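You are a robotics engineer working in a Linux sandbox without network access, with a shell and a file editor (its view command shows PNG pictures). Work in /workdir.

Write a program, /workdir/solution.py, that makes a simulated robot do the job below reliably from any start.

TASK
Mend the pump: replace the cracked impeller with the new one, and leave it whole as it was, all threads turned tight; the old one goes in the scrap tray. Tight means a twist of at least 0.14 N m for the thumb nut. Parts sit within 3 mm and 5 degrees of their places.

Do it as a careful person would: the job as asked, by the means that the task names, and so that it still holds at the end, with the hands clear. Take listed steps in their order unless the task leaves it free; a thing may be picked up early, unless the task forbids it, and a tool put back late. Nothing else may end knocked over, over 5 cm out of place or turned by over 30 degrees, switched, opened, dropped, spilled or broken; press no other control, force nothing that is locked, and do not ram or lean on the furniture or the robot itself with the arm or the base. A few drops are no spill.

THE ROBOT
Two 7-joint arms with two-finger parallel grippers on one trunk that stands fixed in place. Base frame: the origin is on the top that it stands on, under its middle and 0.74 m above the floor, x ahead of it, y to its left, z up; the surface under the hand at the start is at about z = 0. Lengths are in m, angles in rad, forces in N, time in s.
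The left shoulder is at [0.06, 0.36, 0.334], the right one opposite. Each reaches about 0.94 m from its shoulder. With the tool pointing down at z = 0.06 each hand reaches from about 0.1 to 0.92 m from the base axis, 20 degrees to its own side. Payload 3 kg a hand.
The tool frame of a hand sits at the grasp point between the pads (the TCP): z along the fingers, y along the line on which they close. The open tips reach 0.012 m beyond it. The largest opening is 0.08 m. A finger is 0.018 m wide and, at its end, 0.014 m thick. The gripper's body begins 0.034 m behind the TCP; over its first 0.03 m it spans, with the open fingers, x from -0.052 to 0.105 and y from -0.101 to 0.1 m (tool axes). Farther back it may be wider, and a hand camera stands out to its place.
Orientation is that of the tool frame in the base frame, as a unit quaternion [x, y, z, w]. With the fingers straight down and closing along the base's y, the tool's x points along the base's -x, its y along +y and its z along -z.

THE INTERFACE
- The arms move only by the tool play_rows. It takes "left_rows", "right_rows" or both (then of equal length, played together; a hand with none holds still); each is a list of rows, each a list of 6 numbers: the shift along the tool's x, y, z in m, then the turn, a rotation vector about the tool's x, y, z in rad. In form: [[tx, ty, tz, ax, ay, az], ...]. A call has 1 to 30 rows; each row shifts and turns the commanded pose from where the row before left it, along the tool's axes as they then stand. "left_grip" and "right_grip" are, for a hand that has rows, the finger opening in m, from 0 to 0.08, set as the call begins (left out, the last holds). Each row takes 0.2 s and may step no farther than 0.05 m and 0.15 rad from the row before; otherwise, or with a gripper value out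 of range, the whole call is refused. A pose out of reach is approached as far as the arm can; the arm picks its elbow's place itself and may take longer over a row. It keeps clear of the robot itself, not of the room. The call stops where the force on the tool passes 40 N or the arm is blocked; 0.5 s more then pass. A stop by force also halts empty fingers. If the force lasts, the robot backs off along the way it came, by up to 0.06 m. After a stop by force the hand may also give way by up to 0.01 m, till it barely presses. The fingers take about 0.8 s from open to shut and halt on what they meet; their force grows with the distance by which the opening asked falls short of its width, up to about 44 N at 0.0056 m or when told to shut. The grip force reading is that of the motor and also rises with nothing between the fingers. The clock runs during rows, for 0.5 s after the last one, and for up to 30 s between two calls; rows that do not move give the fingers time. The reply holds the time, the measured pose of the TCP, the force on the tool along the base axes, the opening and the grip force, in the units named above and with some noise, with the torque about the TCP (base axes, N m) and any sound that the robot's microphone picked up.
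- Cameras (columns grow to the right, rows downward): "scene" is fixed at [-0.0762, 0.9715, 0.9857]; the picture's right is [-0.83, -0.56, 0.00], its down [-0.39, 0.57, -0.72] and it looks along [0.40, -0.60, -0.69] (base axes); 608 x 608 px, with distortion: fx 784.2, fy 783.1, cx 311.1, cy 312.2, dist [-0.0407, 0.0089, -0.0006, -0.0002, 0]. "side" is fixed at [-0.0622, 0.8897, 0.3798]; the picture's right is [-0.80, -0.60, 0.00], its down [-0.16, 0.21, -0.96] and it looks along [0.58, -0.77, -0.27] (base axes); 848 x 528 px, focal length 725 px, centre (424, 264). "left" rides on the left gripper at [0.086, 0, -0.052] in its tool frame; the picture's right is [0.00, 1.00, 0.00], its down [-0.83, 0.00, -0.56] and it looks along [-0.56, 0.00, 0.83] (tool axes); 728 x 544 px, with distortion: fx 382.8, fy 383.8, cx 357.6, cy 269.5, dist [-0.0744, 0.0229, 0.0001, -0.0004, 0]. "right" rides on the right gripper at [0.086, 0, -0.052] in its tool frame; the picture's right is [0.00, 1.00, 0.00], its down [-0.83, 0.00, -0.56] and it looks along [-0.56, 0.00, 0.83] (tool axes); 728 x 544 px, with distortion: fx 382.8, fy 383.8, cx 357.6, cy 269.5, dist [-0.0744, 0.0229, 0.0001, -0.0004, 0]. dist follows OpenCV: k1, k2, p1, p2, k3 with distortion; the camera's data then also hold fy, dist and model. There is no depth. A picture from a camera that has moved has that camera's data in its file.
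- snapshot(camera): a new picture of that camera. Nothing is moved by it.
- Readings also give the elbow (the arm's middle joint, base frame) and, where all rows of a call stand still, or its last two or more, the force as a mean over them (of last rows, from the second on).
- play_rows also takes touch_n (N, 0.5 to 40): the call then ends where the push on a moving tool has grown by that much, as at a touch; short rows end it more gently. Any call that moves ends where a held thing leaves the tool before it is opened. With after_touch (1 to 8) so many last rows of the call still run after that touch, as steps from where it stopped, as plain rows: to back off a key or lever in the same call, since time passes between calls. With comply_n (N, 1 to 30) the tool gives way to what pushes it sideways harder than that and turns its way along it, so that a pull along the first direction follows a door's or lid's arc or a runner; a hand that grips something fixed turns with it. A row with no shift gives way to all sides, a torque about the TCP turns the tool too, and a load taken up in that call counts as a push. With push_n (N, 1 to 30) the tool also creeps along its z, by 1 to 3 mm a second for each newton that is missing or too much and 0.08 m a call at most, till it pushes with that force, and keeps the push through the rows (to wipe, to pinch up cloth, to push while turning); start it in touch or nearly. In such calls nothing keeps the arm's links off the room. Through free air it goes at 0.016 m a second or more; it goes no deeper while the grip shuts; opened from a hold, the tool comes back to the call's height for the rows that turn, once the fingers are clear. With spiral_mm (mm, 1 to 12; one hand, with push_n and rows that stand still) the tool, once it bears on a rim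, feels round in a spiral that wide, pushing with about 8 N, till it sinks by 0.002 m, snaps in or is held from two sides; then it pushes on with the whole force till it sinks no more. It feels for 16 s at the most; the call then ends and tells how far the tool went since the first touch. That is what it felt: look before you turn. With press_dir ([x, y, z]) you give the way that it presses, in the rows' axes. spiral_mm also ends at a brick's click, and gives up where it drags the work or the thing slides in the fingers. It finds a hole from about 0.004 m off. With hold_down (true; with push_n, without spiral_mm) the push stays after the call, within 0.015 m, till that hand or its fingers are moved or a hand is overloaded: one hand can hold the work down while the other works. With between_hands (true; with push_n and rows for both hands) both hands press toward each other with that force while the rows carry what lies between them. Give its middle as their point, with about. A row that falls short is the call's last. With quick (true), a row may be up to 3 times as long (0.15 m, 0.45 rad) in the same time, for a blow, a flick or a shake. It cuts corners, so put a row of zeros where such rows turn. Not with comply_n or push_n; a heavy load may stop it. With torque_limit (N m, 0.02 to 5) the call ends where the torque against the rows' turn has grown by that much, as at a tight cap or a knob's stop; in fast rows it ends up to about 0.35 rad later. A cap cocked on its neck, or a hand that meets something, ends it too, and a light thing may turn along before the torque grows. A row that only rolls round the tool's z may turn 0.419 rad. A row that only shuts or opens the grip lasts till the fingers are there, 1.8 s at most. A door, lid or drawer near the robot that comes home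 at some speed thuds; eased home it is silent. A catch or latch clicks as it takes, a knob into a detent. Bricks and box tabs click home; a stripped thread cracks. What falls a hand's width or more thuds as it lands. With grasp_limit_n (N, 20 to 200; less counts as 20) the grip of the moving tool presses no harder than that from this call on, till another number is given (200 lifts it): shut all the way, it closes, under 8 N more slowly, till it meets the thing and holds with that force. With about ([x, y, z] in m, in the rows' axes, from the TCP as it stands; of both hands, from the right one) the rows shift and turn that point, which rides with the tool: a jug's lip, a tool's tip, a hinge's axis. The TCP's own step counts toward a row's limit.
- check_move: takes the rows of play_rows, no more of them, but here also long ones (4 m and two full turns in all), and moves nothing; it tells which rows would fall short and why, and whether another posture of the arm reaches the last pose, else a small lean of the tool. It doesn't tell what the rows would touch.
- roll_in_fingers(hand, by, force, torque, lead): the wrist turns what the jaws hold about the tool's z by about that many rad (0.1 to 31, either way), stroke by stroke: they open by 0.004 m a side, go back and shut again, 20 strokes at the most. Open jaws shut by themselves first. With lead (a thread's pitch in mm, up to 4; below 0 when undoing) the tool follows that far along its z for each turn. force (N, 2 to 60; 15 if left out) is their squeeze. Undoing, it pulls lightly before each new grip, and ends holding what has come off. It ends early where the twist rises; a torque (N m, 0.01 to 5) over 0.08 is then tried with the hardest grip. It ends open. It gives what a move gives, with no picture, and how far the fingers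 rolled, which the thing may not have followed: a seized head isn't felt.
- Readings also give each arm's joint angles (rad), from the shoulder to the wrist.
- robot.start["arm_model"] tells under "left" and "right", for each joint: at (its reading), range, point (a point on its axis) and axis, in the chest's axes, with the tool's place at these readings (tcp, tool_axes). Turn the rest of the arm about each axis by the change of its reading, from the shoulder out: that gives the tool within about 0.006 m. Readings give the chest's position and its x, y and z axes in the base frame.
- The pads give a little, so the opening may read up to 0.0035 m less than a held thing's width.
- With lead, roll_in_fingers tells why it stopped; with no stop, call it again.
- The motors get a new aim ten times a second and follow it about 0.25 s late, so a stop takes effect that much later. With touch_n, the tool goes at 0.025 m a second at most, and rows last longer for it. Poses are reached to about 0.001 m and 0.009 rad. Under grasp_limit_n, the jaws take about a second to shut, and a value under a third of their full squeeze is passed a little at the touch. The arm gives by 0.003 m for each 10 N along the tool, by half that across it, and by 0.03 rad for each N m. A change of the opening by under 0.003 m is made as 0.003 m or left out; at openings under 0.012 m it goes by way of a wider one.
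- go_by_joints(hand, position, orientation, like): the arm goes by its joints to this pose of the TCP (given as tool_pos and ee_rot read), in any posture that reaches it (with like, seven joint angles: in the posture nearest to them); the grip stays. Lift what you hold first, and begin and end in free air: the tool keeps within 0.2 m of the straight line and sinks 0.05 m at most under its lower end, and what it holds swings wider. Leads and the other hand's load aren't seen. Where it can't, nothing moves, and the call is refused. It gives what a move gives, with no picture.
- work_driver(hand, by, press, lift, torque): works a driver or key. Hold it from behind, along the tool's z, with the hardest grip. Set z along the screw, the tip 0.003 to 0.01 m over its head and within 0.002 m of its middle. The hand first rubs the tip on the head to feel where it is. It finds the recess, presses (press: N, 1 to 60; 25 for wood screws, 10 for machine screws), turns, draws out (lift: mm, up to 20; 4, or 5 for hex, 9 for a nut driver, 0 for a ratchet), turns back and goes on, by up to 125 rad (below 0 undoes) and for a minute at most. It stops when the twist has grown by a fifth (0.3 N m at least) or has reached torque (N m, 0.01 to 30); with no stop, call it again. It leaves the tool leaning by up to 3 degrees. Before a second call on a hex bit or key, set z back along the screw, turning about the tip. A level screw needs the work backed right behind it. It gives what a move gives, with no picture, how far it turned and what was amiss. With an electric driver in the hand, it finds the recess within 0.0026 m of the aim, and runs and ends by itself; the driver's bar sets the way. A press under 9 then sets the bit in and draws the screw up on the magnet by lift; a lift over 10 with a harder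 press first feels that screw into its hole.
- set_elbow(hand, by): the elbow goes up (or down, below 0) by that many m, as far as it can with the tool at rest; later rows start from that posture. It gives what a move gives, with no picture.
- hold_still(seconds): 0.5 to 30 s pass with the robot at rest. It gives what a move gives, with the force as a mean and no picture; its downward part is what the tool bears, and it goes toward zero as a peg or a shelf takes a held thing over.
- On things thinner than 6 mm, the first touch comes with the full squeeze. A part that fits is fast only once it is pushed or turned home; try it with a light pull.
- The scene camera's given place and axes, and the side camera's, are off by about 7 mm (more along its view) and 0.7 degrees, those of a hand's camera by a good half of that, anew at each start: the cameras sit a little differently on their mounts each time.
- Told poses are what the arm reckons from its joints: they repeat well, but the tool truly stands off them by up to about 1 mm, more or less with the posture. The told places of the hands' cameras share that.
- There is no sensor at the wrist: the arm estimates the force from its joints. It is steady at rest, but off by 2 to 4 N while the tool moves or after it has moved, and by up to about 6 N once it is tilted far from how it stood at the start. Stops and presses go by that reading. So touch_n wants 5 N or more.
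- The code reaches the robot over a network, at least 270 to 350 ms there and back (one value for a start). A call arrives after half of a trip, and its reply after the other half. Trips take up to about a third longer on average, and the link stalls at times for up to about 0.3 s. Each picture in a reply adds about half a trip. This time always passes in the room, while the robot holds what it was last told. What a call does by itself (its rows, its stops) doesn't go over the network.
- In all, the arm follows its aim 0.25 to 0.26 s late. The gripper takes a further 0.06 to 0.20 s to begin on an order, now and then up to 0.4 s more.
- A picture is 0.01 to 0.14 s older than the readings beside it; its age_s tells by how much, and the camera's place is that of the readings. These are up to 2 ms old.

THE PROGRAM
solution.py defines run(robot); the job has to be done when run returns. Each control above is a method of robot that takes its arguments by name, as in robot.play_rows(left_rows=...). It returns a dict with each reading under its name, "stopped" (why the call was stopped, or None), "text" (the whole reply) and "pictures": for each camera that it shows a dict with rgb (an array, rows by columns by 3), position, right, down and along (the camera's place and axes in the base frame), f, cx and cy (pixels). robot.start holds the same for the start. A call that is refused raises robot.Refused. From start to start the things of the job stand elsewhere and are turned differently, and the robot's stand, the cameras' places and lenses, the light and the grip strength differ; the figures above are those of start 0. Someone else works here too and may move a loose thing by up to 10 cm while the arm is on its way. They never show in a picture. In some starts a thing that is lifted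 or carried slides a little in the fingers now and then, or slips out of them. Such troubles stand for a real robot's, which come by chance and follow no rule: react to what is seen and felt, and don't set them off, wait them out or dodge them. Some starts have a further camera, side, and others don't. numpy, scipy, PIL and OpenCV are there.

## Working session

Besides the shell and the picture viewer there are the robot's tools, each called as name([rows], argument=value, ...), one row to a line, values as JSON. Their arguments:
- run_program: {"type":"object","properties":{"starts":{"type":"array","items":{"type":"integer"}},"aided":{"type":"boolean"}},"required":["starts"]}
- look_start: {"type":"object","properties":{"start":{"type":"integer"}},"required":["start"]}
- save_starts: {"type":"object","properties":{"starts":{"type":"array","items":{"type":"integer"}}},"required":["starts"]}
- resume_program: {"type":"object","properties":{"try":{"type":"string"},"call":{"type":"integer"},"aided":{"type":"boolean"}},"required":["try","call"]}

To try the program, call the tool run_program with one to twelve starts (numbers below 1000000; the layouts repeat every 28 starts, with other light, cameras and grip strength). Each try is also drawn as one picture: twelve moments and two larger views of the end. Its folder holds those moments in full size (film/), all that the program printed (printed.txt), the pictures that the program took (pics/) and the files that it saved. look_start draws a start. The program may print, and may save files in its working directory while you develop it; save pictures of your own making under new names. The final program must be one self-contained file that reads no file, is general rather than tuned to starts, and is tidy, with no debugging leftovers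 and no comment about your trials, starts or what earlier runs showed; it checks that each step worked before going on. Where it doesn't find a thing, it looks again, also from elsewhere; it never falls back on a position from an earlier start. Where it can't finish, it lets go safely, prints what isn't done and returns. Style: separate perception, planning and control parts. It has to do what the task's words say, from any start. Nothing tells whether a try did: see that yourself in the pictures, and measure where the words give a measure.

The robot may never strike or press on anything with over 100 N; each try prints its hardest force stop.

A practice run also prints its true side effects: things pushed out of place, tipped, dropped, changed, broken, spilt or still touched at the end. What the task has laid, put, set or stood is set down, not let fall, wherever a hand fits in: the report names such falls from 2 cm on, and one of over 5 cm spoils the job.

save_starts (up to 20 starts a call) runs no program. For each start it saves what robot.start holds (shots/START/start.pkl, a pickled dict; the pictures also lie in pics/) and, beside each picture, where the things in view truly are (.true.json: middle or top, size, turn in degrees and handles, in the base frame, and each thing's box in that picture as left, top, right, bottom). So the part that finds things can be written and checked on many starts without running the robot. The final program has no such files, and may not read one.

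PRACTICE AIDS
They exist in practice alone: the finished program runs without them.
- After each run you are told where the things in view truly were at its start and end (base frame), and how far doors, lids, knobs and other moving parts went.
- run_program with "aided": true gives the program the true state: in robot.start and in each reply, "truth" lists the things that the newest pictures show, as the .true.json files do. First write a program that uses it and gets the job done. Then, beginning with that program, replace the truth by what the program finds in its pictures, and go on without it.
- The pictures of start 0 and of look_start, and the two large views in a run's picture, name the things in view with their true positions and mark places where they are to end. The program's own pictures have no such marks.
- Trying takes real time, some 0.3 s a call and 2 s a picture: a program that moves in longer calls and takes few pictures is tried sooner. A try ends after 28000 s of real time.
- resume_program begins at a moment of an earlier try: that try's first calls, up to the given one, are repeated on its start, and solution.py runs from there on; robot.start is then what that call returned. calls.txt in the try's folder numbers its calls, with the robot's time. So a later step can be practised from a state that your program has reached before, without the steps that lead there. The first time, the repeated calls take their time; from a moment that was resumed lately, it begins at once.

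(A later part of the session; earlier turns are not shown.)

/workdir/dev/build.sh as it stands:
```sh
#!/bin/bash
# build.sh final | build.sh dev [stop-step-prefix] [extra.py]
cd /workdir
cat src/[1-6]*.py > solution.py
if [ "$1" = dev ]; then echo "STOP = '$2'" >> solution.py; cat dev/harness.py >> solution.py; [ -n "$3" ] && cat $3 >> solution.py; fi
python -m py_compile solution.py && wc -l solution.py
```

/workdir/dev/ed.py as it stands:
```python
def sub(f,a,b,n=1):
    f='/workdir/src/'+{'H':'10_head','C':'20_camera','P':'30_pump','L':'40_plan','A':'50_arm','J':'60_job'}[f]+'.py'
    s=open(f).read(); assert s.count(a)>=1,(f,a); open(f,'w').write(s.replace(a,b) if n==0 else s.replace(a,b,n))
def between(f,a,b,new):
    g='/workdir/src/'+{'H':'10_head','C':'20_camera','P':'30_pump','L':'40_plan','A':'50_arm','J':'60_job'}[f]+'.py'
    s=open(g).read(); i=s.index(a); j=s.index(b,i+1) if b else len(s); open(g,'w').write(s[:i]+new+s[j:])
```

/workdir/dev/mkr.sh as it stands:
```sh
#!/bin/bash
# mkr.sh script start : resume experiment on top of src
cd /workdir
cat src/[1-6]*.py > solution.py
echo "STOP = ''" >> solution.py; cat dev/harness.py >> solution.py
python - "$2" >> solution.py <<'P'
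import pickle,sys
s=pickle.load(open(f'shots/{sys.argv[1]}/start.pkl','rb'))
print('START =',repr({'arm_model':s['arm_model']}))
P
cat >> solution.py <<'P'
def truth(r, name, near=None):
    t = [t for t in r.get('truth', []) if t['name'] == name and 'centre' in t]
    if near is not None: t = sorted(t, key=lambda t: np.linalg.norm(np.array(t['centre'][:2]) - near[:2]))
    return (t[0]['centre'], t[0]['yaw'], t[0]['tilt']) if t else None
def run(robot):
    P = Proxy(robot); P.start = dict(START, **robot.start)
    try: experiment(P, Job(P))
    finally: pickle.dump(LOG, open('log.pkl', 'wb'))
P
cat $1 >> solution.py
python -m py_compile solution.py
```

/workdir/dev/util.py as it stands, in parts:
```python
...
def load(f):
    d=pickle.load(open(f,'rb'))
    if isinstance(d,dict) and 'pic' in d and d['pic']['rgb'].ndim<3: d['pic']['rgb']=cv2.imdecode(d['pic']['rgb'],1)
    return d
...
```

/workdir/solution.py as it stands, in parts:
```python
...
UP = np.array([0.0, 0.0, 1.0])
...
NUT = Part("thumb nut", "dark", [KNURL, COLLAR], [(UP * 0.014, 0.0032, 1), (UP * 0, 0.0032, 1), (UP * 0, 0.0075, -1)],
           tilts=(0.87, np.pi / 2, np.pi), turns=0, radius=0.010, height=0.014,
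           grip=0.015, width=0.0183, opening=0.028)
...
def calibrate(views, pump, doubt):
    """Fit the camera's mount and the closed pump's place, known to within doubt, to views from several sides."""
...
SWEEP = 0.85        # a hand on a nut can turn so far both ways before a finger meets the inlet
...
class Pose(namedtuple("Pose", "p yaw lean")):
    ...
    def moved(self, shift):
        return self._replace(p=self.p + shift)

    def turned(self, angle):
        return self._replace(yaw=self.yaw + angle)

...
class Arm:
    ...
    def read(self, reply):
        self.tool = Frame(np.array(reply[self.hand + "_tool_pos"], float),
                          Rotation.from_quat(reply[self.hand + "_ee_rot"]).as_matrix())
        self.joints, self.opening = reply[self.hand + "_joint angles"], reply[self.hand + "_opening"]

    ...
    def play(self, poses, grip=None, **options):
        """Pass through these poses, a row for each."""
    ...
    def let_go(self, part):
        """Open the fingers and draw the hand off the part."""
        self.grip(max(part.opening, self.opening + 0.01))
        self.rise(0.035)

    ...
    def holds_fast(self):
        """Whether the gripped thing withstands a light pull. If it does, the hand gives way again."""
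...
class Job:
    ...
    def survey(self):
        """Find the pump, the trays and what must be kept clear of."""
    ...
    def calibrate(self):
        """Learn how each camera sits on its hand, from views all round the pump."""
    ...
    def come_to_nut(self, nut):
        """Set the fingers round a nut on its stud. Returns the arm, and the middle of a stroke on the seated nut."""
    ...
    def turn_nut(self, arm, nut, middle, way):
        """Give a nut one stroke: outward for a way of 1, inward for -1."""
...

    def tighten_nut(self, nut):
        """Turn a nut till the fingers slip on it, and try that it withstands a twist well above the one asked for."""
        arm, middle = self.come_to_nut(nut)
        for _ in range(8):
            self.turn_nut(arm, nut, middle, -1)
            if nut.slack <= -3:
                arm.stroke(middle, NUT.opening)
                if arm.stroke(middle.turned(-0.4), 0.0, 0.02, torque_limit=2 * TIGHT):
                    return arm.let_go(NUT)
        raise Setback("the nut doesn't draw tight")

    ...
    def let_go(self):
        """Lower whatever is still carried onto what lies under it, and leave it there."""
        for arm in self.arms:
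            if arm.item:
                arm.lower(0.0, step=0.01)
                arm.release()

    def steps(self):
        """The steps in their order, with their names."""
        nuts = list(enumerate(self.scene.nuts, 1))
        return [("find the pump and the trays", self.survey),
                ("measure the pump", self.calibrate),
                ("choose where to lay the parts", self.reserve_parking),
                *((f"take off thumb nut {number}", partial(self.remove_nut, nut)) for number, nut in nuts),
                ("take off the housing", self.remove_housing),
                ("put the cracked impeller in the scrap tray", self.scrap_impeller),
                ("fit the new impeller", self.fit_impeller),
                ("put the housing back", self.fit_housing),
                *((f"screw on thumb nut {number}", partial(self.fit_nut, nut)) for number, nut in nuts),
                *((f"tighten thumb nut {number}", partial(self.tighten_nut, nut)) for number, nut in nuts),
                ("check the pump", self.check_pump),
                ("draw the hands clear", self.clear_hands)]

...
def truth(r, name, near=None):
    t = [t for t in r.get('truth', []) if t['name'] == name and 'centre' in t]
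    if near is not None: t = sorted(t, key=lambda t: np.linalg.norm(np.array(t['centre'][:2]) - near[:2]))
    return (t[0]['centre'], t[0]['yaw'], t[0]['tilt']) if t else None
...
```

resume_program(try="039_start306", call=584, aided=true)

```text
start 306: the program crashed; ended at 1701 s after 141 calls; force stops 1, the hardest at 40 N; side effects: dp nut2 is still touched; picture: runs/044_start306/film.png
truly, at the start (base frame, m): pump jig middle [0.176, 0.085, 0.047], turned -110.0 degrees; pump housing middle [0.182, 0.075, 0.081], turned -110.0 degrees; new impeller middle [0.315, 0.37, 0.015], turned -100.0 degrees; thumb nut middle [0.219, 0.069, 0.091], turned -110.0 degrees; thumb nut middle [0.168, 0.131, 0.091], turned -110.0 degrees; thumb nut middle [0.14, 0.056, 0.091], turned -110.0 degrees; cracked impeller middle [0.176, 0.085, 0.068], turned -110.0 degrees; scrap top [0.249, -0.227, 0.004], turned -75.0 degrees; pump leaflet middle [0.508, -0.029, 0.133], turned -85.0 degrees; spares tray middle [0.319, 0.334, 0.01], turned -100.0 degrees; yellow t-shirt middle [0.275, 0.564, 0.035], its own corners (two of the hem, then the upper outer ends) [[0.28, 0.644, 0.002], [0.298, 0.568, 0.001], [0.177, 0.547, 0.001], [0.348, 0.624, 0.003]], the middle of its top edge [0.222, 0.472, 0.002], 17% lying open; scrap tray middle [0.249, -0.227, 0.01], turned -75.0 degrees
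truly, at the end (base frame, m): pump jig middle [0.176, 0.084, 0.047], turned -117.0 degrees; pump housing middle [0.181, 0.073, 0.081], turned -117.0 degrees; new impeller middle [0.176, 0.084, 0.068], turned -105.0 degrees; thumb nut middle [0.217, 0.063, 0.091], turned -69.0 degrees; thumb nut middle [0.174, 0.13, 0.091], turned -88.0 degrees; thumb nut middle [0.138, 0.059, 0.091], turned -76.0 degrees; cracked impeller middle [0.252, -0.23, 0.015], turned -49.0 degrees; scrap top [0.249, -0.228, 0.004], turned -75.0 degrees; scrap tray middle [0.249, -0.228, 0.01], turned -75.0 degrees; spares tray middle [0.319, 0.334, 0.01], turned -100.0 degrees; pump leaflet middle [0.508, -0.029, 0.133], turned -85.0 degrees; yellow t-shirt middle [0.275, 0.564, 0.035], its own corners (two of the hem, then the upper outer ends) [[0.28, 0.644, 0.002], [0.298, 0.568, 0.001], [0.177, 0.547, 0.001], [0.348, 0.624, 0.003]], the middle of its top edge [0.222, 0.472, 0.002], 17% lying open
nut 1 left by the program at -31.0
  more strokes ['-1 (0.19)', '-1 (0.09)', '-1 (0.32)', '-1 (0.23)']
  undone to 11 -> ['-1 (0.23)', '-1 (0.17)']
  undone to 21 -> ['-1 (0.11)', '-1 (0.11)']
  undone to 33 -> ['-1 (0.04)', '-1 (0.26)']
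  undone to 50 -> ['-34 (0.15)', '-37 (0.18)']
  undone to 28 -> ['-34 (0.24)', '-37 (0.36)']
  undone to 51 -> ['-33 (0.39)', '-37 (0.36)']
nut 2 left by the program at -51.0
  more strokes ['0 (0.38)', '-1 (0.33)', '-1 (0.33)', '-1 (0.10)']
  undone to 11 -> ['-1 (0.27)', '-1 (0.44)']
  undone to 22 -> ['-35 (0.29)', '-36 (0.30)']
  undone to -8 -> ['-36 (0.18)', '-37 (0.24)']
  undone to 9 -> ['-35 (0.25)', '-37 (0.30)']
  undone to 32 -> ['-35 (0.28)', '-37 (0.33)']
  undone to 55 -> ['-32 (0.22)', '-37 (0.05)']
nut 3 left by the program at -75.0
Traceback (most recent call last):
  File "solution.py", line 1765, in run
    try: experiment(P, Job(P))
         ~~~~~~~~~~^^^^^^^^^^^
  File "solution.py", line 1780, in experiment
    print('  more strokes', [tighten(s) for s in (SWEEP, SWEEP - 0.17, SWEEP - 0.34, SWEEP)])
                             ~~~~~~~^^^
  File "solution.py", line 1778, in tighten
    arm.stroke(middle.turned(-SWEEP), 0.0)
    ~~~~~~~~~~^^^^^^^^^^^^^^^^^^^^^^^^^^^^
  File "solution.py", line 1133, in stroke
    return self.play([start] + [goal._replace(yaw=yaw) for yaw in yaws], grip, **options)
           ~~~~~~~~~^^^^^^^^^^^^^^^^^^^^^^^^^^^^^^^^^^^^^^^^^^^^^^^^^^^^^^^^^^^^^^^^^^^^^
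  File "solution.py", line 1101, in play
    return self.order(self.robot.play_rows, poses[-1], **options)
           ~~~~~~~~~~^^^^^^^^^^^^^^^^^^^^^^^^^^^^^^^^^^^^^^^^^^^^
  File "solution.py", line 1724, in order
    try: return _order(self, control, goal, **kw)
                ~~~~~~^^^^^^^^^^^^^^^^^^^^^^^^^^^
  File "solution.py", line 1091, in order
    raise self.shun(goal, stop) if "blocked" in stop or "reach" in stop else Setback(stop)
<run_path>.Setback: stopped in row 6 (right hand): the force on the tool passed its limit at 40 N (the readings are from after the stop); the commanded pose is now the measured one
```

```bash
cd /workdir
grep -v play_rows runs/039_start306/calls.txt | tail -n 12; sed -n 526,536p runs/039_start306/calls.txt; grep -v play_rows runs/039_start311/calls.txt | tail -n 12
cat > dev/torque.py <<'E'
def experiment(P, job):
    job.survey(); job.calibrate()
    for rnd in range(3):
      for k, nut in enumerate(job.scene.nuts, 1):
        arm, middle = job.come_to_nut(nut)
        def yaw():
            t = truth(P.last, 'thumb nut', arm.tool.p); return t and t[1]
        def mz(): return P.last[arm.hand + '_moment'][2]
        left = yaw()
        def rel(): return int((yaw() - left + 180) % 360 - 180)
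        def stroke(way):
            try:
                arm.stroke(middle.turned(-way * SWEEP), NUT.opening); m0 = mz()
                arm.stroke(middle.turned(way * SWEEP), 0.0)
                return '%d (%.2f)' % (rel(), mz() - m0)
            except Setback: return '%d stop' % rel()
        print('round', rnd, 'nut', k, 'at', left, 'back', stroke(1), 'in', [stroke(-1) for _ in range(4 if rnd == 0 else 3)])
        arm.let_go(NUT)
E
dev/mkr.sh dev/torque.py 26; wc -l solution.py
```

```text
472 1145.1 s snapshot
478 1164.0 s go_by_joints
480 1165.7 s snapshot
533 1301.2 s go_by_joints
534 1301.5 s snapshot
550 1333.7 s go_by_joints
552 1335.4 s snapshot
567 1369.0 s go_by_joints
568 1369.3 s snapshot
582 1397.5 s go_by_joints
583 1397.8 s snapshot
584 1401.5 s go_by_joints
526 1284.0 s play_rows
527 1286.5 s play_rows
528 1289.3 s play_rows
529 1292.0 s play_rows
530 1293.2 s play_rows
531 1294.8 s play_rows
532 1295.9 s play_rows
533 1301.2 s go_by_joints
534 1301.5 s snapshot
535 1302.7 s play_rows
536 1305.0 s play_rows
446 1086.7 s go_by_joints
447 1087.0 s snapshot
500 1224.6 s go_by_joints
502 1228.4 s go_by_joints
503 1228.8 s snapshot
519 1261.2 s go_by_joints
521 1262.9 s snapshot
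536 1293.5 s go_by_joints
537 1293.8 s snapshot
551 1324.6 s go_by_joints
552 1324.9 s snapshot
553 1329.0 s go_by_joints
1784 solution.py
```

resume_program(try="039_start306", call=531, aided=true)

```text
start 306: the program ran to its end; ended at 1660 s after 190 calls; force stops 1, the hardest at 40 N; side effects: none; picture: runs/045_start306/film.png
truly, at the start (base frame, m): pump jig middle [0.176, 0.085, 0.047], turned -110.0 degrees; pump housing middle [0.182, 0.075, 0.081], turned -110.0 degrees; new impeller middle [0.315, 0.37, 0.015], turned -100.0 degrees; thumb nut middle [0.219, 0.069, 0.091], turned -110.0 degrees; thumb nut middle [0.168, 0.131, 0.091], turned -110.0 degrees; thumb nut middle [0.14, 0.056, 0.091], turned -110.0 degrees; cracked impeller middle [0.176, 0.085, 0.068], turned -110.0 degrees; scrap top [0.249, -0.227, 0.004], turned -75.0 degrees; pump leaflet middle [0.508, -0.029, 0.133], turned -85.0 degrees; spares tray middle [0.319, 0.334, 0.01], turned -100.0 degrees; yellow t-shirt middle [0.275, 0.564, 0.035], its own corners (two of the hem, then the upper outer ends) [[0.28, 0.644, 0.002], [0.298, 0.568, 0.001], [0.177, 0.547, 0.001], [0.348, 0.624, 0.003]], the middle of its top edge [0.222, 0.472, 0.002], 17% lying open; scrap tray middle [0.249, -0.227, 0.01], turned -75.0 degrees
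truly, at the end (base frame, m): pump jig middle [0.177, 0.084, 0.047], turned -116.0 degrees; pump housing middle [0.181, 0.073, 0.081], turned -116.0 degrees; new impeller middle [0.177, 0.084, 0.068], turned -104.0 degrees; thumb nut middle [0.218, 0.063, 0.091], turned -69.0 degrees; thumb nut middle [0.174, 0.13, 0.091], turned -88.0 degrees; thumb nut middle [0.138, 0.058, 0.091], turned -75.0 degrees; cracked impeller middle [0.252, -0.23, 0.015], turned -49.0 degrees; scrap top [0.249, -0.228, 0.004], turned -75.0 degrees; scrap tray middle [0.249, -0.228, 0.01], turned -75.0 degrees; spares tray middle [0.319, 0.334, 0.01], turned -100.0 degrees; pump leaflet middle [0.508, -0.029, 0.133], turned -85.0 degrees; yellow t-shirt middle [0.275, 0.564, 0.035], its own corners (two of the hem, then the upper outer ends) [[0.28, 0.644, 0.002], [0.298, 0.568, 0.001], [0.177, 0.547, 0.001], [0.348, 0.624, 0.003]], the middle of its top edge [0.222, 0.472, 0.002], 17% lying open
round 0 nut 1 at -5.0 back 97 (0.10) in ['0 (-0.09)', '-57 (0.13)', '-61 (0.13)', '-61 (0.18)']
round 0 nut 2 at -49.0 back 98 (0.05) in ['0 (0.03)', '-35 (0.29)', '-36 (0.22)', '-38 (0.16)']
round 0 nut 3 at -29.0 back 98 (-0.04) in ['-1 (0.04)', '-43 (0.23)', '-45 (0.12)', '-45 (0.11)']
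round 1 nut 1 at -68.0 back 88 (-0.09) in ['4 (0.19)', '0 (0.18)', '0 (0.15)']
round 1 nut 2 at -87.0 back 91 (-0.15) in ['6 (0.11)', '0 (0.13)', '-1 (0.23)']
round 1 nut 3 at -75.0 back 94 (0.02) in ['6 (0.37)', '1 (0.33)', '0 (0.20)']
round 2 nut 1 at -69.0 back 87 (0.05) in ['5 (0.12)', '1 (0.36)', '0 (0.19)']
round 2 nut 2 at -88.0 back 92 (0.08) in ['7 (0.13)', '1 (0.18)', '0 (0.12)']
round 2 nut 3 at -76.0 back 83 (-0.12) in ['7 (0.40)', '1 (0.20)', '1 (0.13)']
```

```bash
cd /workdir
python - <<'E'
import pickle,glob,numpy as np,collections
tot=[]
for f in sorted(glob.glob('/workdir/runs/0[2-4]*/log.pkl')):
    run=f.split('/')[-2]
    if run[:3] not in ('025','026','029','030','031','037','040'): continue
    L=pickle.load(open(f,'rb')); seq=[]; cur=None
    def ny(e):
        p=np.array(e['r'][e['hand']+'_tool_pos']); t=[t for t in e['r'].get('truth',[]) if 'nut' in t['name'] and 'centre' in t]
        t=sorted(t,key=lambda t:np.linalg.norm(np.array(t['centre'])-p))[:1]; return t[0]['yaw'] if t else None
    for a,b in zip(L,L[1:]):
        if 'tighten_nut' in b['stack'] and b['name']=='snapshot': cur=[]; seq.append(cur)
        if b['stack'][-3:]==['tighten_nut','turn_nut','stroke'] and b['kw'].get(b['hand']+'_grip')==0:
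            ya,yb=ny(a),ny(b)
            if ya is not None and yb is not None: cur.append(int(abs((yb-ya+180)%360-180)))
    tot+=[s for s in seq if s]
print(len(tot),'nuts; strokes used',collections.Counter(map(len,tot)))
print('total turn',np.percentile([sum(s) for s in tot],[0,10,50,90,100]))
print('largest',sorted(tot,key=sum)[-8:])
print('last stroke turn',collections.Counter(s[-1] for s in tot))
E
```

```text
123 nuts; strokes used Counter({3: 89, 2: 33, 4: 1})
total turn [ 37.   48.   53.   85.8 149. ]
largest [[94, 5, 1], [88, 12, 0], [97, 11, 1], [97, 11, 1], [96, 16, 1], [98, 29, 1], [98, 34, 2], [98, 49, 2]]
last stroke turn Counter({1: 75, 0: 35, 2: 9, 3: 2, 5: 1, 4: 1})
```

```bash
cd /workdir; python - <<'E'
exec(open('dev/ed.py').read())
sub(J,'''    def tighten_nut(self, nut):
        """Turn a nut till the fingers slip on it, and try that it withstands a twist well above the one asked for."""
        arm, middle = self.come_to_nut(nut)
''','''    def tighten_nut(self, nut, ease=False):
        """Turn a nut till the fingers slip on it, and try that it withstands a twist well above the one asked for.
        With ease it is first backed off by a stroke, so that it seats anew on the clamped housing."""
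        arm, middle = self.come_to_nut(nut)
        if ease and nut.slack <= 0:
            nut.slack = 0
            self.turn_nut(arm, nut, middle, 1)
''')
sub(J,'''                *((f"tighten thumb nut {number}", partial(self.tighten_nut, nut)) for number, nut in nuts),
''','''                *((f"tighten thumb nut {number}", partial(self.tighten_nut, nut)) for number, nut in nuts),
                *((f"retighten thumb nut {number}", partial(self.tighten_nut, nut, True)) for number, nut in nuts),
''')
E
dev/build.sh final; diff old/solution_038.py solution.py; awk 'length>120' solution.py | wc -l; cp solution.py old/solution_046.py; cp -r src old/src_046
```

```text
1700 solution.py
0Traceback (most recent call last):
  File "<stdin>", line 2, in <module>
NameError: name 'J' is not defined
```

run_program(starts=[312,313,314,315,316,317], aided=false)

```text
start 312: the program ran to its end; ended at 1380 s after 571 calls; force stops 0; side effects: none; picture: runs/046_start312/film.png
truly, at the start (base frame, m): pump jig middle [0.217, 0.06, 0.047], turned -114.0 degrees; pump housing middle [0.222, 0.048, 0.081], turned -114.0 degrees; new impeller middle [0.292, 0.382, 0.015], turned -115.0 degrees; thumb nut middle [0.259, 0.041, 0.091], turned -114.0 degrees; thumb nut middle [0.212, 0.105, 0.091], turned -114.0 degrees; thumb nut middle [0.179, 0.032, 0.091], turned -114.0 degrees; scrap top [0.256, -0.175, 0.004], turned -97.0 degrees; pump leaflet middle [0.495, 0.064, 0.133], turned -92.0 degrees; spares tray middle [0.286, 0.346, 0.01], turned -115.0 degrees; yellow t-shirt middle [0.275, 0.614, 0.035], its own corners (two of the hem, then the upper outer ends) [[0.28, 0.694, 0.002], [0.298, 0.618, 0.001], [0.177, 0.597, 0.001], [0.348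, 0.674, 0.003]], the middle of its top edge [0.222, 0.522, 0.002], 17% lying open; scrap tray middle [0.256, -0.175, 0.01], turned -97.0 degrees
truly, at the end (base frame, m): pump jig middle [0.215, 0.058, 0.047], turned -113.0 degrees; pump housing middle [0.221, 0.047, 0.081], turned -113.0 degrees; new impeller middle [0.215, 0.058, 0.068], turned -27.0 degrees; thumb nut middle [0.257, 0.04, 0.091], turned 111.0 degrees; thumb nut middle [0.21, 0.104, 0.091], turned -62.0 degrees; thumb nut middle [0.178, 0.03, 0.091], turned -65.0 degrees; cracked impeller middle [0.254, -0.181, 0.015], turned -75.0 degrees; scrap top [0.256, -0.176, 0.004], turned -97.0 degrees; yellow t-shirt middle [0.275, 0.614, 0.035], its own corners (two of the hem, then the upper outer ends) [[0.28, 0.694, 0.002], [0.298, 0.618, 0.001], [0.177, 0.597, 0.001], [0.348, 0.674, 0.003]], the middle of its top edge [0.222, 0.522, 0.002], 17% lying open
The pump is mended.

start 313: the program ran to its end; ended at 1296 s after 538 calls; force stops 0; side effects: none; picture: runs/046_start313/film.png
truly, at the start (base frame, m): pump jig middle [0.217, -0.03, 0.047], turned -107.0 degrees; pump housing middle [0.224, -0.041, 0.081], turned -107.0 degrees; new impeller middle [0.263, 0.232, 0.015], turned -68.0 degrees; thumb nut middle [0.261, -0.044, 0.091], turned -107.0 degrees; thumb nut middle [0.206, 0.014, 0.091], turned -107.0 degrees; thumb nut middle [0.183, -0.062, 0.091], turned -107.0 degrees; scrap top [0.274, -0.283, 0.004], turned -77.0 degrees; pump leaflet middle [0.51, -0.031, 0.133], turned -93.0 degrees; scrap tray middle [0.274, -0.283, 0.01], turned -77.0 degrees; spares tray middle [0.285, 0.203, 0.01], turned -68.0 degrees
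truly, at the end (base frame, m): pump jig middle [0.217, -0.031, 0.047], turned -107.0 degrees; pump housing middle [0.223, -0.042, 0.081], turned -107.0 degrees; new impeller middle [0.217, -0.031, 0.068], turned -96.0 degrees; thumb nut middle [0.261, -0.045, 0.091], turned 50.0 degrees; thumb nut middle [0.206, 0.013, 0.091], turned 137.0 degrees; thumb nut middle [0.183, -0.063, 0.091], turned -56.0 degrees; cracked impeller middle [0.276, -0.284, 0.015], turned -111.0 degrees; scrap top [0.274, -0.284, 0.004], turned -77.0 degrees; yellow t-shirt middle [0.275, 0.464, 0.035], its own corners (two of the hem, then the upper outer ends) [[0.279, 0.544, 0.002], [0.298, 0.469, 0.001], [0.177, 0.447, 0.001], [0.348, 0.524, 0.003]], the middle of its top edge [0.222, 0.372, 0.002], 17% lying open
The pump is mended.

start 314: the program ran to its end; ended at 1314 s after 556 calls; force stops 0; side effects: none; picture: runs/046_start314/film.png
truly, at the start (base frame, m): pump jig middle [0.198, -0.028, 0.047], turned -38.0 degrees; pump housing middle [0.21, -0.026, 0.081], turned -38.0 degrees; new impeller middle [0.403, 0.26, 0.015], turned -94.0 degrees; thumb nut middle [0.227, 0.008, 0.091], turned -38.0 degrees; thumb nut middle [0.153, -0.022, 0.091], turned -38.0 degrees; thumb nut middle [0.215, -0.071, 0.091], turned -38.0 degrees; cracked impeller middle [0.198, -0.028, 0.068], turned -38.0 degrees; scrap top [0.302, -0.294, 0.004], turned -58.0 degrees; pump leaflet middle [0.559, -0.09, 0.133], turned -90.0 degrees; spares tray middle [0.41, 0.225, 0.01], turned -94.0 degrees; scrap tray middle [0.302, -0.294, 0.01], turned -58.0 degrees
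truly, at the end (base frame, m): pump jig middle [0.196, -0.027, 0.047], turned -39.0 degrees; pump housing middle [0.208, -0.025, 0.081], turned -39.0 degrees; new impeller middle [0.196, -0.027, 0.068], turned -82.0 degrees; thumb nut middle [0.225, 0.009, 0.091], turned 45.0 degrees; thumb nut middle [0.15, -0.02, 0.091], turned -67.0 degrees; thumb nut middle [0.212, -0.07, 0.091], turned 11.0 degrees; cracked impeller middle [0.305, -0.296, 0.015], turned -82.0 degrees; scrap top [0.302, -0.295, 0.004], turned -58.0 degrees
screw on thumb nut 2: the thumb nut has been moved
The pump is mended.

start 315: the program ran to its end; ended at 1367 s after 552 calls; force stops 1, the hardest at 40 N; side effects: none; picture: runs/046_start315/film.png
truly, at the start (base frame, m): pump jig middle [0.206, -0.083, 0.047], turned -129.0 degrees; pump housing middle [0.208, -0.095, 0.081], turned -129.0 degrees; new impeller middle [0.392, 0.272, 0.015], turned -94.0 degrees; thumb nut middle [0.242, -0.111, 0.091], turned -129.0 degrees; thumb nut middle [0.212, -0.037, 0.091], turned -129.0 degrees; thumb nut middle [0.163, -0.1, 0.091], turned -129.0 degrees; cracked impeller middle [0.206, -0.083, 0.068], turned -129.0 degrees; scrap top [0.443, -0.348, 0.004], turned -86.0 degrees; pump leaflet middle [0.607, 0.018, 0.133], turned -87.0 degrees; scrap tray middle [0.443, -0.348, 0.01], turned -86.0 degrees; spares tray middle [0.4, 0.237, 0.01], turned -94.0 degrees; yellow t-shirt middle [0.375, 0.464, 0.035], its own corners (two of the hem, then the upper outer ends) [[0.38, 0.544, 0.002], [0.398, 0.468, 0.001], [0.277, 0.447, 0.001], [0.448, 0.524, 0.003]], the middle of its top edge [0.322, 0.372, 0.002], 17% lying open
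truly, at the end (base frame, m): pump jig middle [0.203, -0.083, 0.047], turned -128.0 degrees; pump housing middle [0.205, -0.095, 0.081], turned -128.0 degrees; new impeller middle [0.203, -0.083, 0.068], turned 98.0 degrees; thumb nut middle [0.239, -0.112, 0.091], turned -84.0 degrees; thumb nut middle [0.209, -0.038, 0.091], turned 125.0 degrees; thumb nut middle [0.16, -0.1, 0.091], turned -114.0 degrees; cracked impeller middle [0.441, -0.349, 0.015], turned 107.0 degrees; scrap top [0.444, -0.35, 0.004], turned -86.0 degrees
screw on thumb nut 2: stopped in row 1 (right hand): the force on the tool passed its limit at 40 N (the readings are from after the stop); the commanded pose is now the measured one
The pump is mended.

start 316: the program ran to its end; ended at 1449 s after 600 calls; force stops 2, the hardest at 40 N; side effects: none; picture: runs/046_start316/film.png
truly, at the start (base frame, m): pump jig middle [0.299, 0.069, 0.047], turned -110.0 degrees; pump housing middle [0.306, 0.058, 0.081], turned -110.0 degrees; new impeller middle [0.365, 0.37, 0.015], turned -77.0 degrees; thumb nut middle [0.343, 0.053, 0.091], turned -110.0 degrees; thumb nut middle [0.291, 0.114, 0.091], turned -110.0 degrees; thumb nut middle [0.264, 0.039, 0.091], turned -110.0 degrees; scrap top [0.362, -0.21, 0.004], turned -58.0 degrees; pump leaflet middle [0.599, 0.071, 0.133], turned -91.0 degrees; spares tray middle [0.383, 0.338, 0.01], turned -77.0 degrees; yellow t-shirt middle [0.375, 0.564, 0.035], its own corners (two of the hem, then the upper outer ends) [[0.38, 0.644, 0.002], [0.398, 0.568, 0.001], [0.277, 0.547, 0.001], [0.448, 0.624, 0.003]], the middle of its top edge [0.322, 0.472, 0.002], 17% lying open; scrap tray middle [0.362, -0.21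, 0.01], turned -58.0 degrees
truly, at the end (base frame, m): pump jig middle [0.298, 0.068, 0.047], turned -111.0 degrees; pump housing middle [0.304, 0.057, 0.081], turned -111.0 degrees; new impeller middle [0.298, 0.068, 0.068], turned -106.0 degrees; thumb nut middle [0.341, 0.052, 0.091], turned -76.0 degrees; thumb nut middle [0.291, 0.114, 0.091], turned 130.0 degrees; thumb nut middle [0.262, 0.039, 0.091], turned -72.0 degrees; cracked impeller middle [0.365, -0.21, 0.015], turned -144.0 degrees; scrap top [0.363, -0.21, 0.004], turned -58.0 degrees; yellow t-shirt middle [0.375, 0.564, 0.035], its own corners (two of the hem, then the upper outer ends) [[0.38, 0.644, 0.002], [0.398, 0.568, 0.001], [0.277, 0.547, 0.001], [0.448, 0.624, 0.003]], the middle of its top edge [0.322, 0.472, 0.002], 17% lying open
screw on thumb nut 2: stopped in row 5 (left hand): the force on the tool passed its limit at 40 N (the readings are from after the stop); the commanded pose is now the measured one
screw on thumb nut 2: stopped in row 5 (left hand): the force on the tool passed its limit at 40 N (the readings are from after the stop); the commanded pose is now the measured one
The pump is mended.

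start 317: the program ran to its end; ended at 1327 s after 534 calls; force stops 0; side effects: none; picture: runs/046_start317/film.png
truly, at the start (base frame, m): pump jig middle [0.256, -0.041, 0.047], turned -104.0 degrees; pump housing middle [0.264, -0.051, 0.081], turned -104.0 degrees; new impeller middle [0.423, 0.304, 0.015], turned -86.0 degrees; thumb nut middle [0.301, -0.052, 0.091], turned -104.0 degrees; thumb nut middle [0.244, 0.003, 0.091], turned -104.0 degrees; thumb nut middle [0.224, -0.074, 0.091], turned -104.0 degrees; cracked impeller middle [0.256, -0.041, 0.068], turned -104.0 degrees; scrap top [0.388, -0.297, 0.004], turned -86.0 degrees; pump leaflet middle [0.588, -0.046, 0.133], turned -90.0 degrees; spares tray middle [0.435, 0.27, 0.01], turned -86.0 degrees; scrap tray middle [0.388, -0.297, 0.01], turned -86.0 degrees; yellow t-shirt middle [0.375, 0.514, 0.035], its own corners (two of the hem, then the upper outer ends) [[0.379, 0.594, 0.002], [0.398, 0.519, 0.001], [0.277, 0.497, 0.001], [0.448, 0.574, 0.003]], the middle of its top edge [0.322, 0.422, 0.002], 17% lying open
truly, at the end (base frame, m): pump jig middle [0.254, -0.04, 0.047], turned -106.0 degrees; pump housing middle [0.261, -0.05, 0.081], turned -106.0 degrees; new impeller middle [0.254, -0.04, 0.068], turned 128.0 degrees; thumb nut middle [0.298, -0.053, 0.091], turned 28.0 degrees; thumb nut middle [0.243, 0.005, 0.091], turned -67.0 degrees; thumb nut middle [0.221, -0.072, 0.091], turned -52.0 degrees; cracked impeller middle [0.395, -0.298, 0.015], turned -58.0 degrees; scrap top [0.388, -0.298, 0.004], turned -86.0 degrees; yellow t-shirt middle [0.375, 0.514, 0.035], its own corners (two of the hem, then the upper outer ends) [[0.379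, 0.594, 0.002], [0.398, 0.519, 0.001], [0.277, 0.497, 0.001], [0.448, 0.574, 0.003]], the middle of its top edge [0.322, 0.422, 0.002], 17% lying open
The pump is mended.
```

```bash
cd /workdir; cat dev/ed.py; rm -rf old/src_046 old/solution_046.py
python - <<'E'
p='src/60_job.py'; s=open(p).read()
def sub(a,b):
    global s
    assert s.count(a)==1,a
    s=s.replace(a,b)
sub('''    def tighten_nut(self, nut):
        """Turn a nut till the fingers slip on it, and try that it withstands a twist well above the one asked for."""
        arm, middle = self.come_to_nut(nut)
''','''    def tighten_nut(self, nut, ease=False):
        """Turn a nut till the fingers slip on it, and try that it withstands a twist well above the one asked for.
        With ease it is first backed off by a stroke, so that it seats anew on the clamped housing."""
        arm, middle = self.come_to_nut(nut)
        if ease and nut.slack <= 0:
            nut.slack = 0
            self.turn_nut(arm, nut, middle, 1)
''')
sub('''                *((f"tighten thumb nut {number}", partial(self.tighten_nut, nut)) for number, nut in nuts),
''','''                *((f"tighten thumb nut {number}", partial(self.tighten_nut, nut)) for number, nut in nuts),
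                *((f"retighten thumb nut {number}", partial(self.tighten_nut, nut, True)) for number, nut in nuts),
''')
open(p,'w').write(s)
E
diff old/src_038/60_job.py src/60_job.py; awk '$2>880 && $2<1130' runs/046_start316/calls.txt | tr '\n' ';' | sed 's/play_rows/p/g; s/go_by_joints/J/g; s/snapshot/LOOK/g; s/ s / /g'; echo; ls runs/046_start316/pics | grep png | tr '\n' ' '; echo; awk '$2>880 && $2<1130' runs/046_start315/calls.txt | tr '\n' ';' | sed 's/play_rows/p/g; s/go_by_joints/J/g; s/snapshot/LOOK/g; s/ s / /g'
```

```text
def sub(f,a,b,n=1):
    f='/workdir/src/'+{'H':'10_head','C':'20_camera','P':'30_pump','L':'40_plan','A':'50_arm','J':'60_job'}[f]+'.py'
    s=open(f).read(); assert s.count(a)>=1,(f,a); open(f,'w').write(s.replace(a,b) if n==0 else s.replace(a,b,n))
def between(f,a,b,new):
    g='/workdir/src/'+{'H':'10_head','C':'20_camera','P':'30_pump','L':'40_plan','A':'50_arm','J':'60_job'}[f]+'.py'
    s=open(g).read(); i=s.index(a); j=s.index(b,i+1) if b else len(s); open(g,'w').write(s[:i]+new+s[j:])
393,394c393,395
<     def tighten_nut(self, nut):
<         """Turn a nut till the fingers slip on it, and try that it withstands a twist well above the one asked for."""
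---
>     def tighten_nut(self, nut, ease=False):
>         """Turn a nut till the fingers slip on it, and try that it withstands a twist well above the one asked for.
>         With ease it is first backed off by a stroke, so that it seats anew on the clamped housing."""
395a397,399
>         if ease and nut.slack <= 0:
>             nut.slack = 0
>             self.turn_nut(arm, nut, middle, 1)
444a449
>                 *((f"retighten thumb nut {number}", partial(self.tighten_nut, nut, True)) for number, nut in nuts),
361 883.5 J;362 886.0 J;363 889.2 p;364 889.6 LOOK;365 895.1 p;366 897.6 p;367 899.0 p;368 900.7 p;369 903.5 p;370 907.9 J;371 909.4 p;372 909.8 LOOK;373 911.9 p;374 913.0 p;375 915.7 p;376 917.4 p;377 919.1 p;378 922.4 p;379 926.6 J;380 929.9 p;381 930.3 LOOK;382 934.6 p;383 935.9 p;384 937.6 p;385 938.0 LOOK;386 942.9 p;387 944.4 J;388 944.8 LOOK;389 949.2 p;390 951.7 p;391 953.0 p;392 954.7 p;393 957.4 p;394 961.9 J;395 963.3 p;396 963.7 LOOK;397 965.9 p;398 966.9 p;399 969.6 p;400 971.4 p;401 973.1 p;402 976.4 p;403 980.7 J;404 984.0 p;405 984.4 LOOK;406 988.6 p;407 989.9 p;408 991.6 p;409 992.0 LOOK;410 996.5 p;411 998.0 J;412 998.4 LOOK;413 1003.4 p;414 1005.9 p;415 1007.2 p;416 1008.9 p;417 1011.7 p;418 1016.2 J;419 1017.6 p;420 1018.0 LOOK;421 1020.2 p;422 1021.3 p;423 1024.0 p;424 1025.7 p;425 1028.0 p;426 1029.5 p;427 1031.9 p;428 1033.0 p;429 1034.3 p;430 1036.0 p;431 1041.1 p;432 1043.4 p;433 1044.9 p;434 1046.3 p;435 1048.6 p;436 1051.1 p;437 1053.6 p;438 1056.1 p;439 1059.0 p;440 1061.8 p;441 1064.7 p;442 1067.3 p;443 1070.3 p;444 1073.0 p;445 1075.5 p;446 1078.1 p;447 1080.6 p;448 1083.2 p;449 1085.7 p;450 1088.5 p;451 1091.5 p;452 1094.0 p;453 1096.5 p;454 1099.2 p;455 1101.7 p;456 1104.3 p;457 1106.8 p;458 1109.5 p;459 1112.4 p;460 1114.9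 p;461 1117.6 p;462 1120.1 p;463 1123.1 p;464 1125.8 p;465 1128.7 p;
000_left.png 000_right.png 000_scene.png 000_side.png 004_left.png 006_right.png 010_left.png 013_left.png 015_left.png 018_left.png 023_right.png 026_right.png 028_right.png 031_right.png 035_right.png 108_right.png 113_right.png 119_right.png 182_right.png 187_right.png 191_right.png 252_right.png 257_right.png 261_right.png 271_right.png 275_right.png 279_right.png 289_right.png 293_right.png 294_right.png 297_left.png 300_left.png 307_right.png 315_right.png 323_right.png 328_right.png 337_right.png 344_right.png 349_right.png 357_right.png 417_left.png 426_left.png 435_left.png 439_left.png 442_left.png 451_left.png 460_left.png 464_left.png 467_left.png 476_left.png 542_right.png 551_right.png 613_right.png 629_right.png 646_right.png 661_right.png 
350 882.4 p;351 885.2 p;352 887.7 p;353 890.2 p;354 892.6 p;355 895.2 p;356 896.9 p;357 898.5 p;358 902.9 J;359 907.1 J;360 908.7 p;361 914.9 J;362 920.0 p;363 920.4 LOOK;364 926.4 p;365 928.9 p;366 930.2 p;367 931.9 p;368 933.8 p;369 939.2 J;370 939.6 LOOK;371 941.8 p;372 942.9 p;373 945.6 p;374 947.5 p;375 949.7 p;376 951.2 p;377 952.7 p;378 955.2 p;379 958.5 p;380 961.8 p;381 964.5 p;382 967.1 p;383 970.4 p;384 973.6 p;385 977.0 p;386 980.5 p;387 983.1 p;388 985.6 p;389 988.5 p;390 991.0 p;391 994.4 p;392 997.8 p;393 1001.0 p;394 1004.2 p;395 1006.9 p;396 1009.4 p;397 1012.8 p;398 1016.3 p;399 1019.1 p;400 1021.7 p;401 1024.3 p;402 1026.8 p;403 1029.3 p;404 1031.8 p;405 1035.2 p;406 1038.4 p;407 1040.9 p;408 1043.5 p;409 1046.0 p;410 1048.9 p;411 1051.3 p;412 1053.9 p;413 1056.7 p;414 1059.2 p;415 1061.7 p;416 1064.2 p;417 1066.9 p;418 1069.8 p;419 1071.0 p;420 1072.6 p;421 1074.3 p;422 1075.5 p;423 1079.3 J;424 1080.4 p;425 1084.9 J;426 1087.5 J;427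 1087.9 LOOK;428 1089.2 p;429 1091.5 p;430 1093.0 p;431 1095.1 p;432 1097.9 p;433 1099.1 p;434 1100.8 p;435 1102.1 p;436 1103.7 p;437 1105.5 J;438 1110.2 p;439 1110.6 LOOK;440 1115.9 p;441 1118.4 p;442 1119.7 p;443 1121.5 p;444 1124.2 p;445 1126.3 J;446 1127.7 p;447 1128.1 LOOK;
```

```bash
cd /workdir; cat > dev/catch.py <<'E'
def experiment(P, job):
    arm = job.arms[0]
    def show(tag):
        r = P.last; h = arm.hand
        t = truth(r, 'thumb nut', arm.tool.p); j = truth(r, 'pump jig')
        print(tag, np.round(arm.tool.p * 1e3, 1), 'yaw %.2f' % arm.aim.yaw, r[h + '_contact_force'], r[h + '_moment'], r[h + '_opening'], t, j)
    P.last = P.hold_still(seconds=0.5); show('start'); print(P.last['left_joint angles'], P.last['left_elbow'], P.last['right_tool_pos'])
    goal = arm.aim.moved(UP * -0.0013); y0 = goal.yaw
    for k in range(1, 11):
        try: arm.play([goal._replace(yaw=y0 - 0.17 * k)])
        except Setback as e: print(str(e)[:90]); show(k); goal = arm.aim
        else: show(k)
        if k in (4, 6): P.snapshot(camera='scene'); P.snapshot(camera='left')
E
dev/mkr.sh dev/catch.py 8; wc -l solution.py
```

```text
1784 solution.py
```

resume_program(try="046_start316", call=376, aided=true)

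```text
start 316: the program ran to its end; ended at 932 s after 15 calls; force stops 0; side effects: dp nut1 is still touched; picture: runs/047_start316/film.png
truly, at the start (base frame, m): pump jig middle [0.299, 0.069, 0.047], turned -110.0 degrees; pump housing middle [0.306, 0.058, 0.081], turned -110.0 degrees; new impeller middle [0.365, 0.37, 0.015], turned -77.0 degrees; thumb nut middle [0.343, 0.053, 0.091], turned -110.0 degrees; thumb nut middle [0.291, 0.114, 0.091], turned -110.0 degrees; thumb nut middle [0.264, 0.039, 0.091], turned -110.0 degrees; scrap top [0.362, -0.21, 0.004], turned -58.0 degrees; pump leaflet middle [0.599, 0.071, 0.133], turned -91.0 degrees; spares tray middle [0.383, 0.338, 0.01], turned -77.0 degrees; yellow t-shirt middle [0.375, 0.564, 0.035], its own corners (two of the hem, then the upper outer ends) [[0.38, 0.644, 0.002], [0.398, 0.568, 0.001], [0.277, 0.547, 0.001], [0.448, 0.624, 0.003]], the middle of its top edge [0.322, 0.472, 0.002], 17% lying open; scrap tray middle [0.362, -0.21, 0.01], turned -58.0 degrees
truly, at the end (base frame, m): pump jig middle [0.302, 0.068, 0.047], turned -109.0 degrees; pump housing middle [0.308, 0.057, 0.081], turned -109.0 degrees; new impeller middle [0.302, 0.068, 0.068], turned -104.0 degrees; thumb nut middle [0.345, 0.053, 0.091], turned -20.0 degrees; thumb nut middle [0.293, 0.113, 0.099], turned 86.0 degrees; thumb nut middle [0.23, 0.194, 0.007], turned -161.0 degrees; cracked impeller middle [0.365, -0.21, 0.015], turned -144.0 degrees; scrap top [0.363, -0.21, 0.004], turned -58.0 degrees; spares tray middle [0.383, 0.338, 0.01], turned -77.0 degrees; pump leaflet middle [0.599, 0.071, 0.133], turned -91.0 degrees; scrap tray middle [0.363, -0.21, 0.01],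 turned -58.0 degrees
start [293.6 111.7 107.7] yaw -0.54 [1.1, 1.0, 1.1] [0.02, 0.19, -0.02] 0.0185 ([0.294, 0.112, 0.099], 173.0, 0) ([0.302, 0.068, 0.047], -110.0, 0)
[0.677, -0.079, 0.148, 2.911, 0.042, 0.311, 0.241] [0.0959, 0.315, 0.655] [0.4499, -0.3494, 0.6602]
1 [292.2 114.1 104.2] yaw -0.71 [-1.1, 3.3, -2.9] [-0.01, 0.19, 0.05] 0.0185 ([0.293, 0.113, 0.097], 173.0, 0) ([0.302, 0.068, 0.047], -109.0, 0)
2 [292.6 113.7 105.4] yaw -0.88 [-0.4, 4.4, 1.1] [0.0, 0.19, 0.05] 0.0185 ([0.293, 0.113, 0.098], 164.0, 0) ([0.302, 0.068, 0.047], -109.0, 0)
3 [292.8 113.9 105.5] yaw -1.05 [-1.1, 4.4, 0.8] [-0.03, 0.1, 0.03] 0.0185 ([0.293, 0.113, 0.098], 154.0, 0) ([0.302, 0.068, 0.047], -109.0, 0)
4 [292.8 113.9 105.7] yaw -1.22 [2.1, 7.0, 0.9] [0.08, 0.1, 0.0] 0.0185 ([0.293, 0.113, 0.099], 144.0, 0) ([0.302, 0.068, 0.047], -109.0, 0)
5 [293.  114.  105.5] yaw -1.39 [1.3, 8.2, 2.8] [0.13, 0.01, -0.01] 0.0185 ([0.293, 0.112, 0.098], 135.0, 0) ([0.302, 0.068, 0.047], -109.0, 0)
6 [293.3 114.2 105.7] yaw -1.56 [1.4, 6.9, 1.6] [0.04, 0.07, 0.04] 0.0185 ([0.293, 0.112, 0.099], 125.0, 0) ([0.302, 0.068, 0.047], -109.0, 0)
7 [293.6 114.1 105.7] yaw -1.73 [0.0, 7.2, 1.3] [0.13, 0.03, -0.02] 0.0185 ([0.293, 0.112, 0.098], 115.0, 0) ([0.302, 0.068, 0.047], -109.0, 0)
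8 [293.8 114.  105.8] yaw -1.90 [1.8, 6.6, 1.3] [0.06, 0.19, 0.04] 0.0185 ([0.293, 0.112, 0.099], 105.0, 0) ([0.302, 0.068, 0.047], -109.0, 0)
9 [293.8 114.  105.9] yaw -2.07 [3.4, 10.0, 1.5] [-0.01, -0.2, -0.01] 0.0185 ([0.293, 0.112, 0.098], 95.0, 0) ([0.302, 0.068, 0.047], -109.0, 0)
10 [293.8 113.9 106.1] yaw -2.24 [5.1, 8.1, 2.4] [0.05, -0.05, -0.06] 0.0185 ([0.293, 0.113, 0.099], 86.0, 0) ([0.302, 0.068, 0.047], -109.0, 0)
```

```bash
cd /workdir; cat > dev/catch.py <<'E'
STEP = 0.4
def experiment(P, job):
    arm = job.arms[0]
    def show(tag):
        r = P.last; h = arm.hand
        print(tag, np.round(arm.tool.p * 1e3, 1), r[h + '_contact_force'], truth(r, 'thumb nut', arm.tool.p))
    try: arm.stroke(arm.aim.moved(UP * -0.0013).turned(-2 * SWEEP), None, STEP)
    except Setback as e: print(str(e)[:90])
    show('step %s' % STEP); print('holds', arm.holds_fast())
E
dev/mkr.sh dev/catch.py 8; wc -l solution.py
```

```text
1780 solution.py
```

resume_program(try="046_start316", call=376, aided=true)

```text
start 316: the program ran to its end; ended at 921 s after 2 calls; force stops 1, the hardest at 40 N; side effects: dp nut1 is still touched; picture: runs/048_start316/film.png
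truly, at the start (base frame, m): pump jig middle [0.299, 0.069, 0.047], turned -110.0 degrees; pump housing middle [0.306, 0.058, 0.081], turned -110.0 degrees; new impeller middle [0.365, 0.37, 0.015], turned -77.0 degrees; thumb nut middle [0.343, 0.053, 0.091], turned -110.0 degrees; thumb nut middle [0.291, 0.114, 0.091], turned -110.0 degrees; thumb nut middle [0.264, 0.039, 0.091], turned -110.0 degrees; scrap top [0.362, -0.21, 0.004], turned -58.0 degrees; pump leaflet middle [0.599, 0.071, 0.133], turned -91.0 degrees; spares tray middle [0.383, 0.338, 0.01], turned -77.0 degrees; yellow t-shirt middle [0.375, 0.564, 0.035], its own corners (two of the hem, then the upper outer ends) [[0.38, 0.644, 0.002], [0.398, 0.568, 0.001], [0.277, 0.547, 0.001], [0.448, 0.624, 0.003]], the middle of its top edge [0.322, 0.472, 0.002], 17% lying open; scrap tray middle [0.362, -0.21, 0.01], turned -58.0 degrees
truly, at the end (base frame, m): pump jig middle [0.302, 0.068, 0.047], turned -110.0 degrees; pump housing middle [0.308, 0.057, 0.081], turned -110.0 degrees; thumb nut middle [0.345, 0.052, 0.091], turned -6.0 degrees; thumb nut middle [0.293, 0.113, 0.103], turned 159.0 degrees; thumb nut middle [0.23, 0.194, 0.007], turned -161.0 degrees; cracked impeller middle [0.365, -0.21, 0.015], turned -144.0 degrees; scrap top [0.363, -0.21, 0.004], turned -58.0 degrees; spares tray middle [0.383, 0.338, 0.01], turned -77.0 degrees; pump leaflet middle [0.599, 0.071, 0.133], turned -91.0 degrees; scrap tray middle [0.363, -0.21, 0.01], turned -58.0 degrees
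stopped in row 5 (left hand): the force on the tool passed its limit at 40 N (the readings
step 0.4 [293.3 113.1 106.6] [0.4, 0.3, 1.5] ([0.293, 0.113, 0.099], 159.0, 1)
holds False
```

```bash
cd /workdir; sed -i 's/^STEP = .*/STEP = 0.15/' dev/catch.py; dev/mkr.sh dev/catch.py 8; grep -n "^STEP" solution.py
```

```text
1772:STEP = 0.15
```

resume_program(try="046_start316", call=376, aided=true)

```text
start 316: the program ran to its end; ended at 921 s after 2 calls; force stops 1, the hardest at 40 N; side effects: dp nut1 is still touched; picture: runs/049_start316/film.png
truly, at the start (base frame, m): pump jig middle [0.299, 0.069, 0.047], turned -110.0 degrees; pump housing middle [0.306, 0.058, 0.081], turned -110.0 degrees; new impeller middle [0.365, 0.37, 0.015], turned -77.0 degrees; thumb nut middle [0.343, 0.053, 0.091], turned -110.0 degrees; thumb nut middle [0.291, 0.114, 0.091], turned -110.0 degrees; thumb nut middle [0.264, 0.039, 0.091], turned -110.0 degrees; scrap top [0.362, -0.21, 0.004], turned -58.0 degrees; pump leaflet middle [0.599, 0.071, 0.133], turned -91.0 degrees; spares tray middle [0.383, 0.338, 0.01], turned -77.0 degrees; yellow t-shirt middle [0.375, 0.564, 0.035], its own corners (two of the hem, then the upper outer ends) [[0.38, 0.644, 0.002], [0.398, 0.568, 0.001], [0.277, 0.547, 0.001], [0.448, 0.624, 0.003]], the middle of its top edge [0.322, 0.472, 0.002], 17% lying open; scrap tray middle [0.362, -0.21, 0.01], turned -58.0 degrees
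truly, at the end (base frame, m): pump jig middle [0.302, 0.068, 0.047], turned -110.0 degrees; pump housing middle [0.308, 0.057, 0.081], turned -110.0 degrees; thumb nut middle [0.345, 0.052, 0.091], turned -6.0 degrees; thumb nut middle [0.294, 0.113, 0.103], turned 163.0 degrees; thumb nut middle [0.23, 0.194, 0.007], turned -161.0 degrees; cracked impeller middle [0.365, -0.21, 0.015], turned -144.0 degrees; scrap top [0.363, -0.21, 0.004], turned -58.0 degrees; spares tray middle [0.383, 0.338, 0.01], turned -77.0 degrees; pump leaflet middle [0.599, 0.071, 0.133], turned -91.0 degrees; scrap tray middle [0.363, -0.21, 0.01], turned -58.0 degrees
stopped in row 5 (left hand): the force on the tool passed its limit at 40 N (the readings
step 0.15 [293.5 113.4 106.6] [0.9, 0.2, 1.3] ([0.294, 0.113, 0.099], 163.0, 1)
holds False
```

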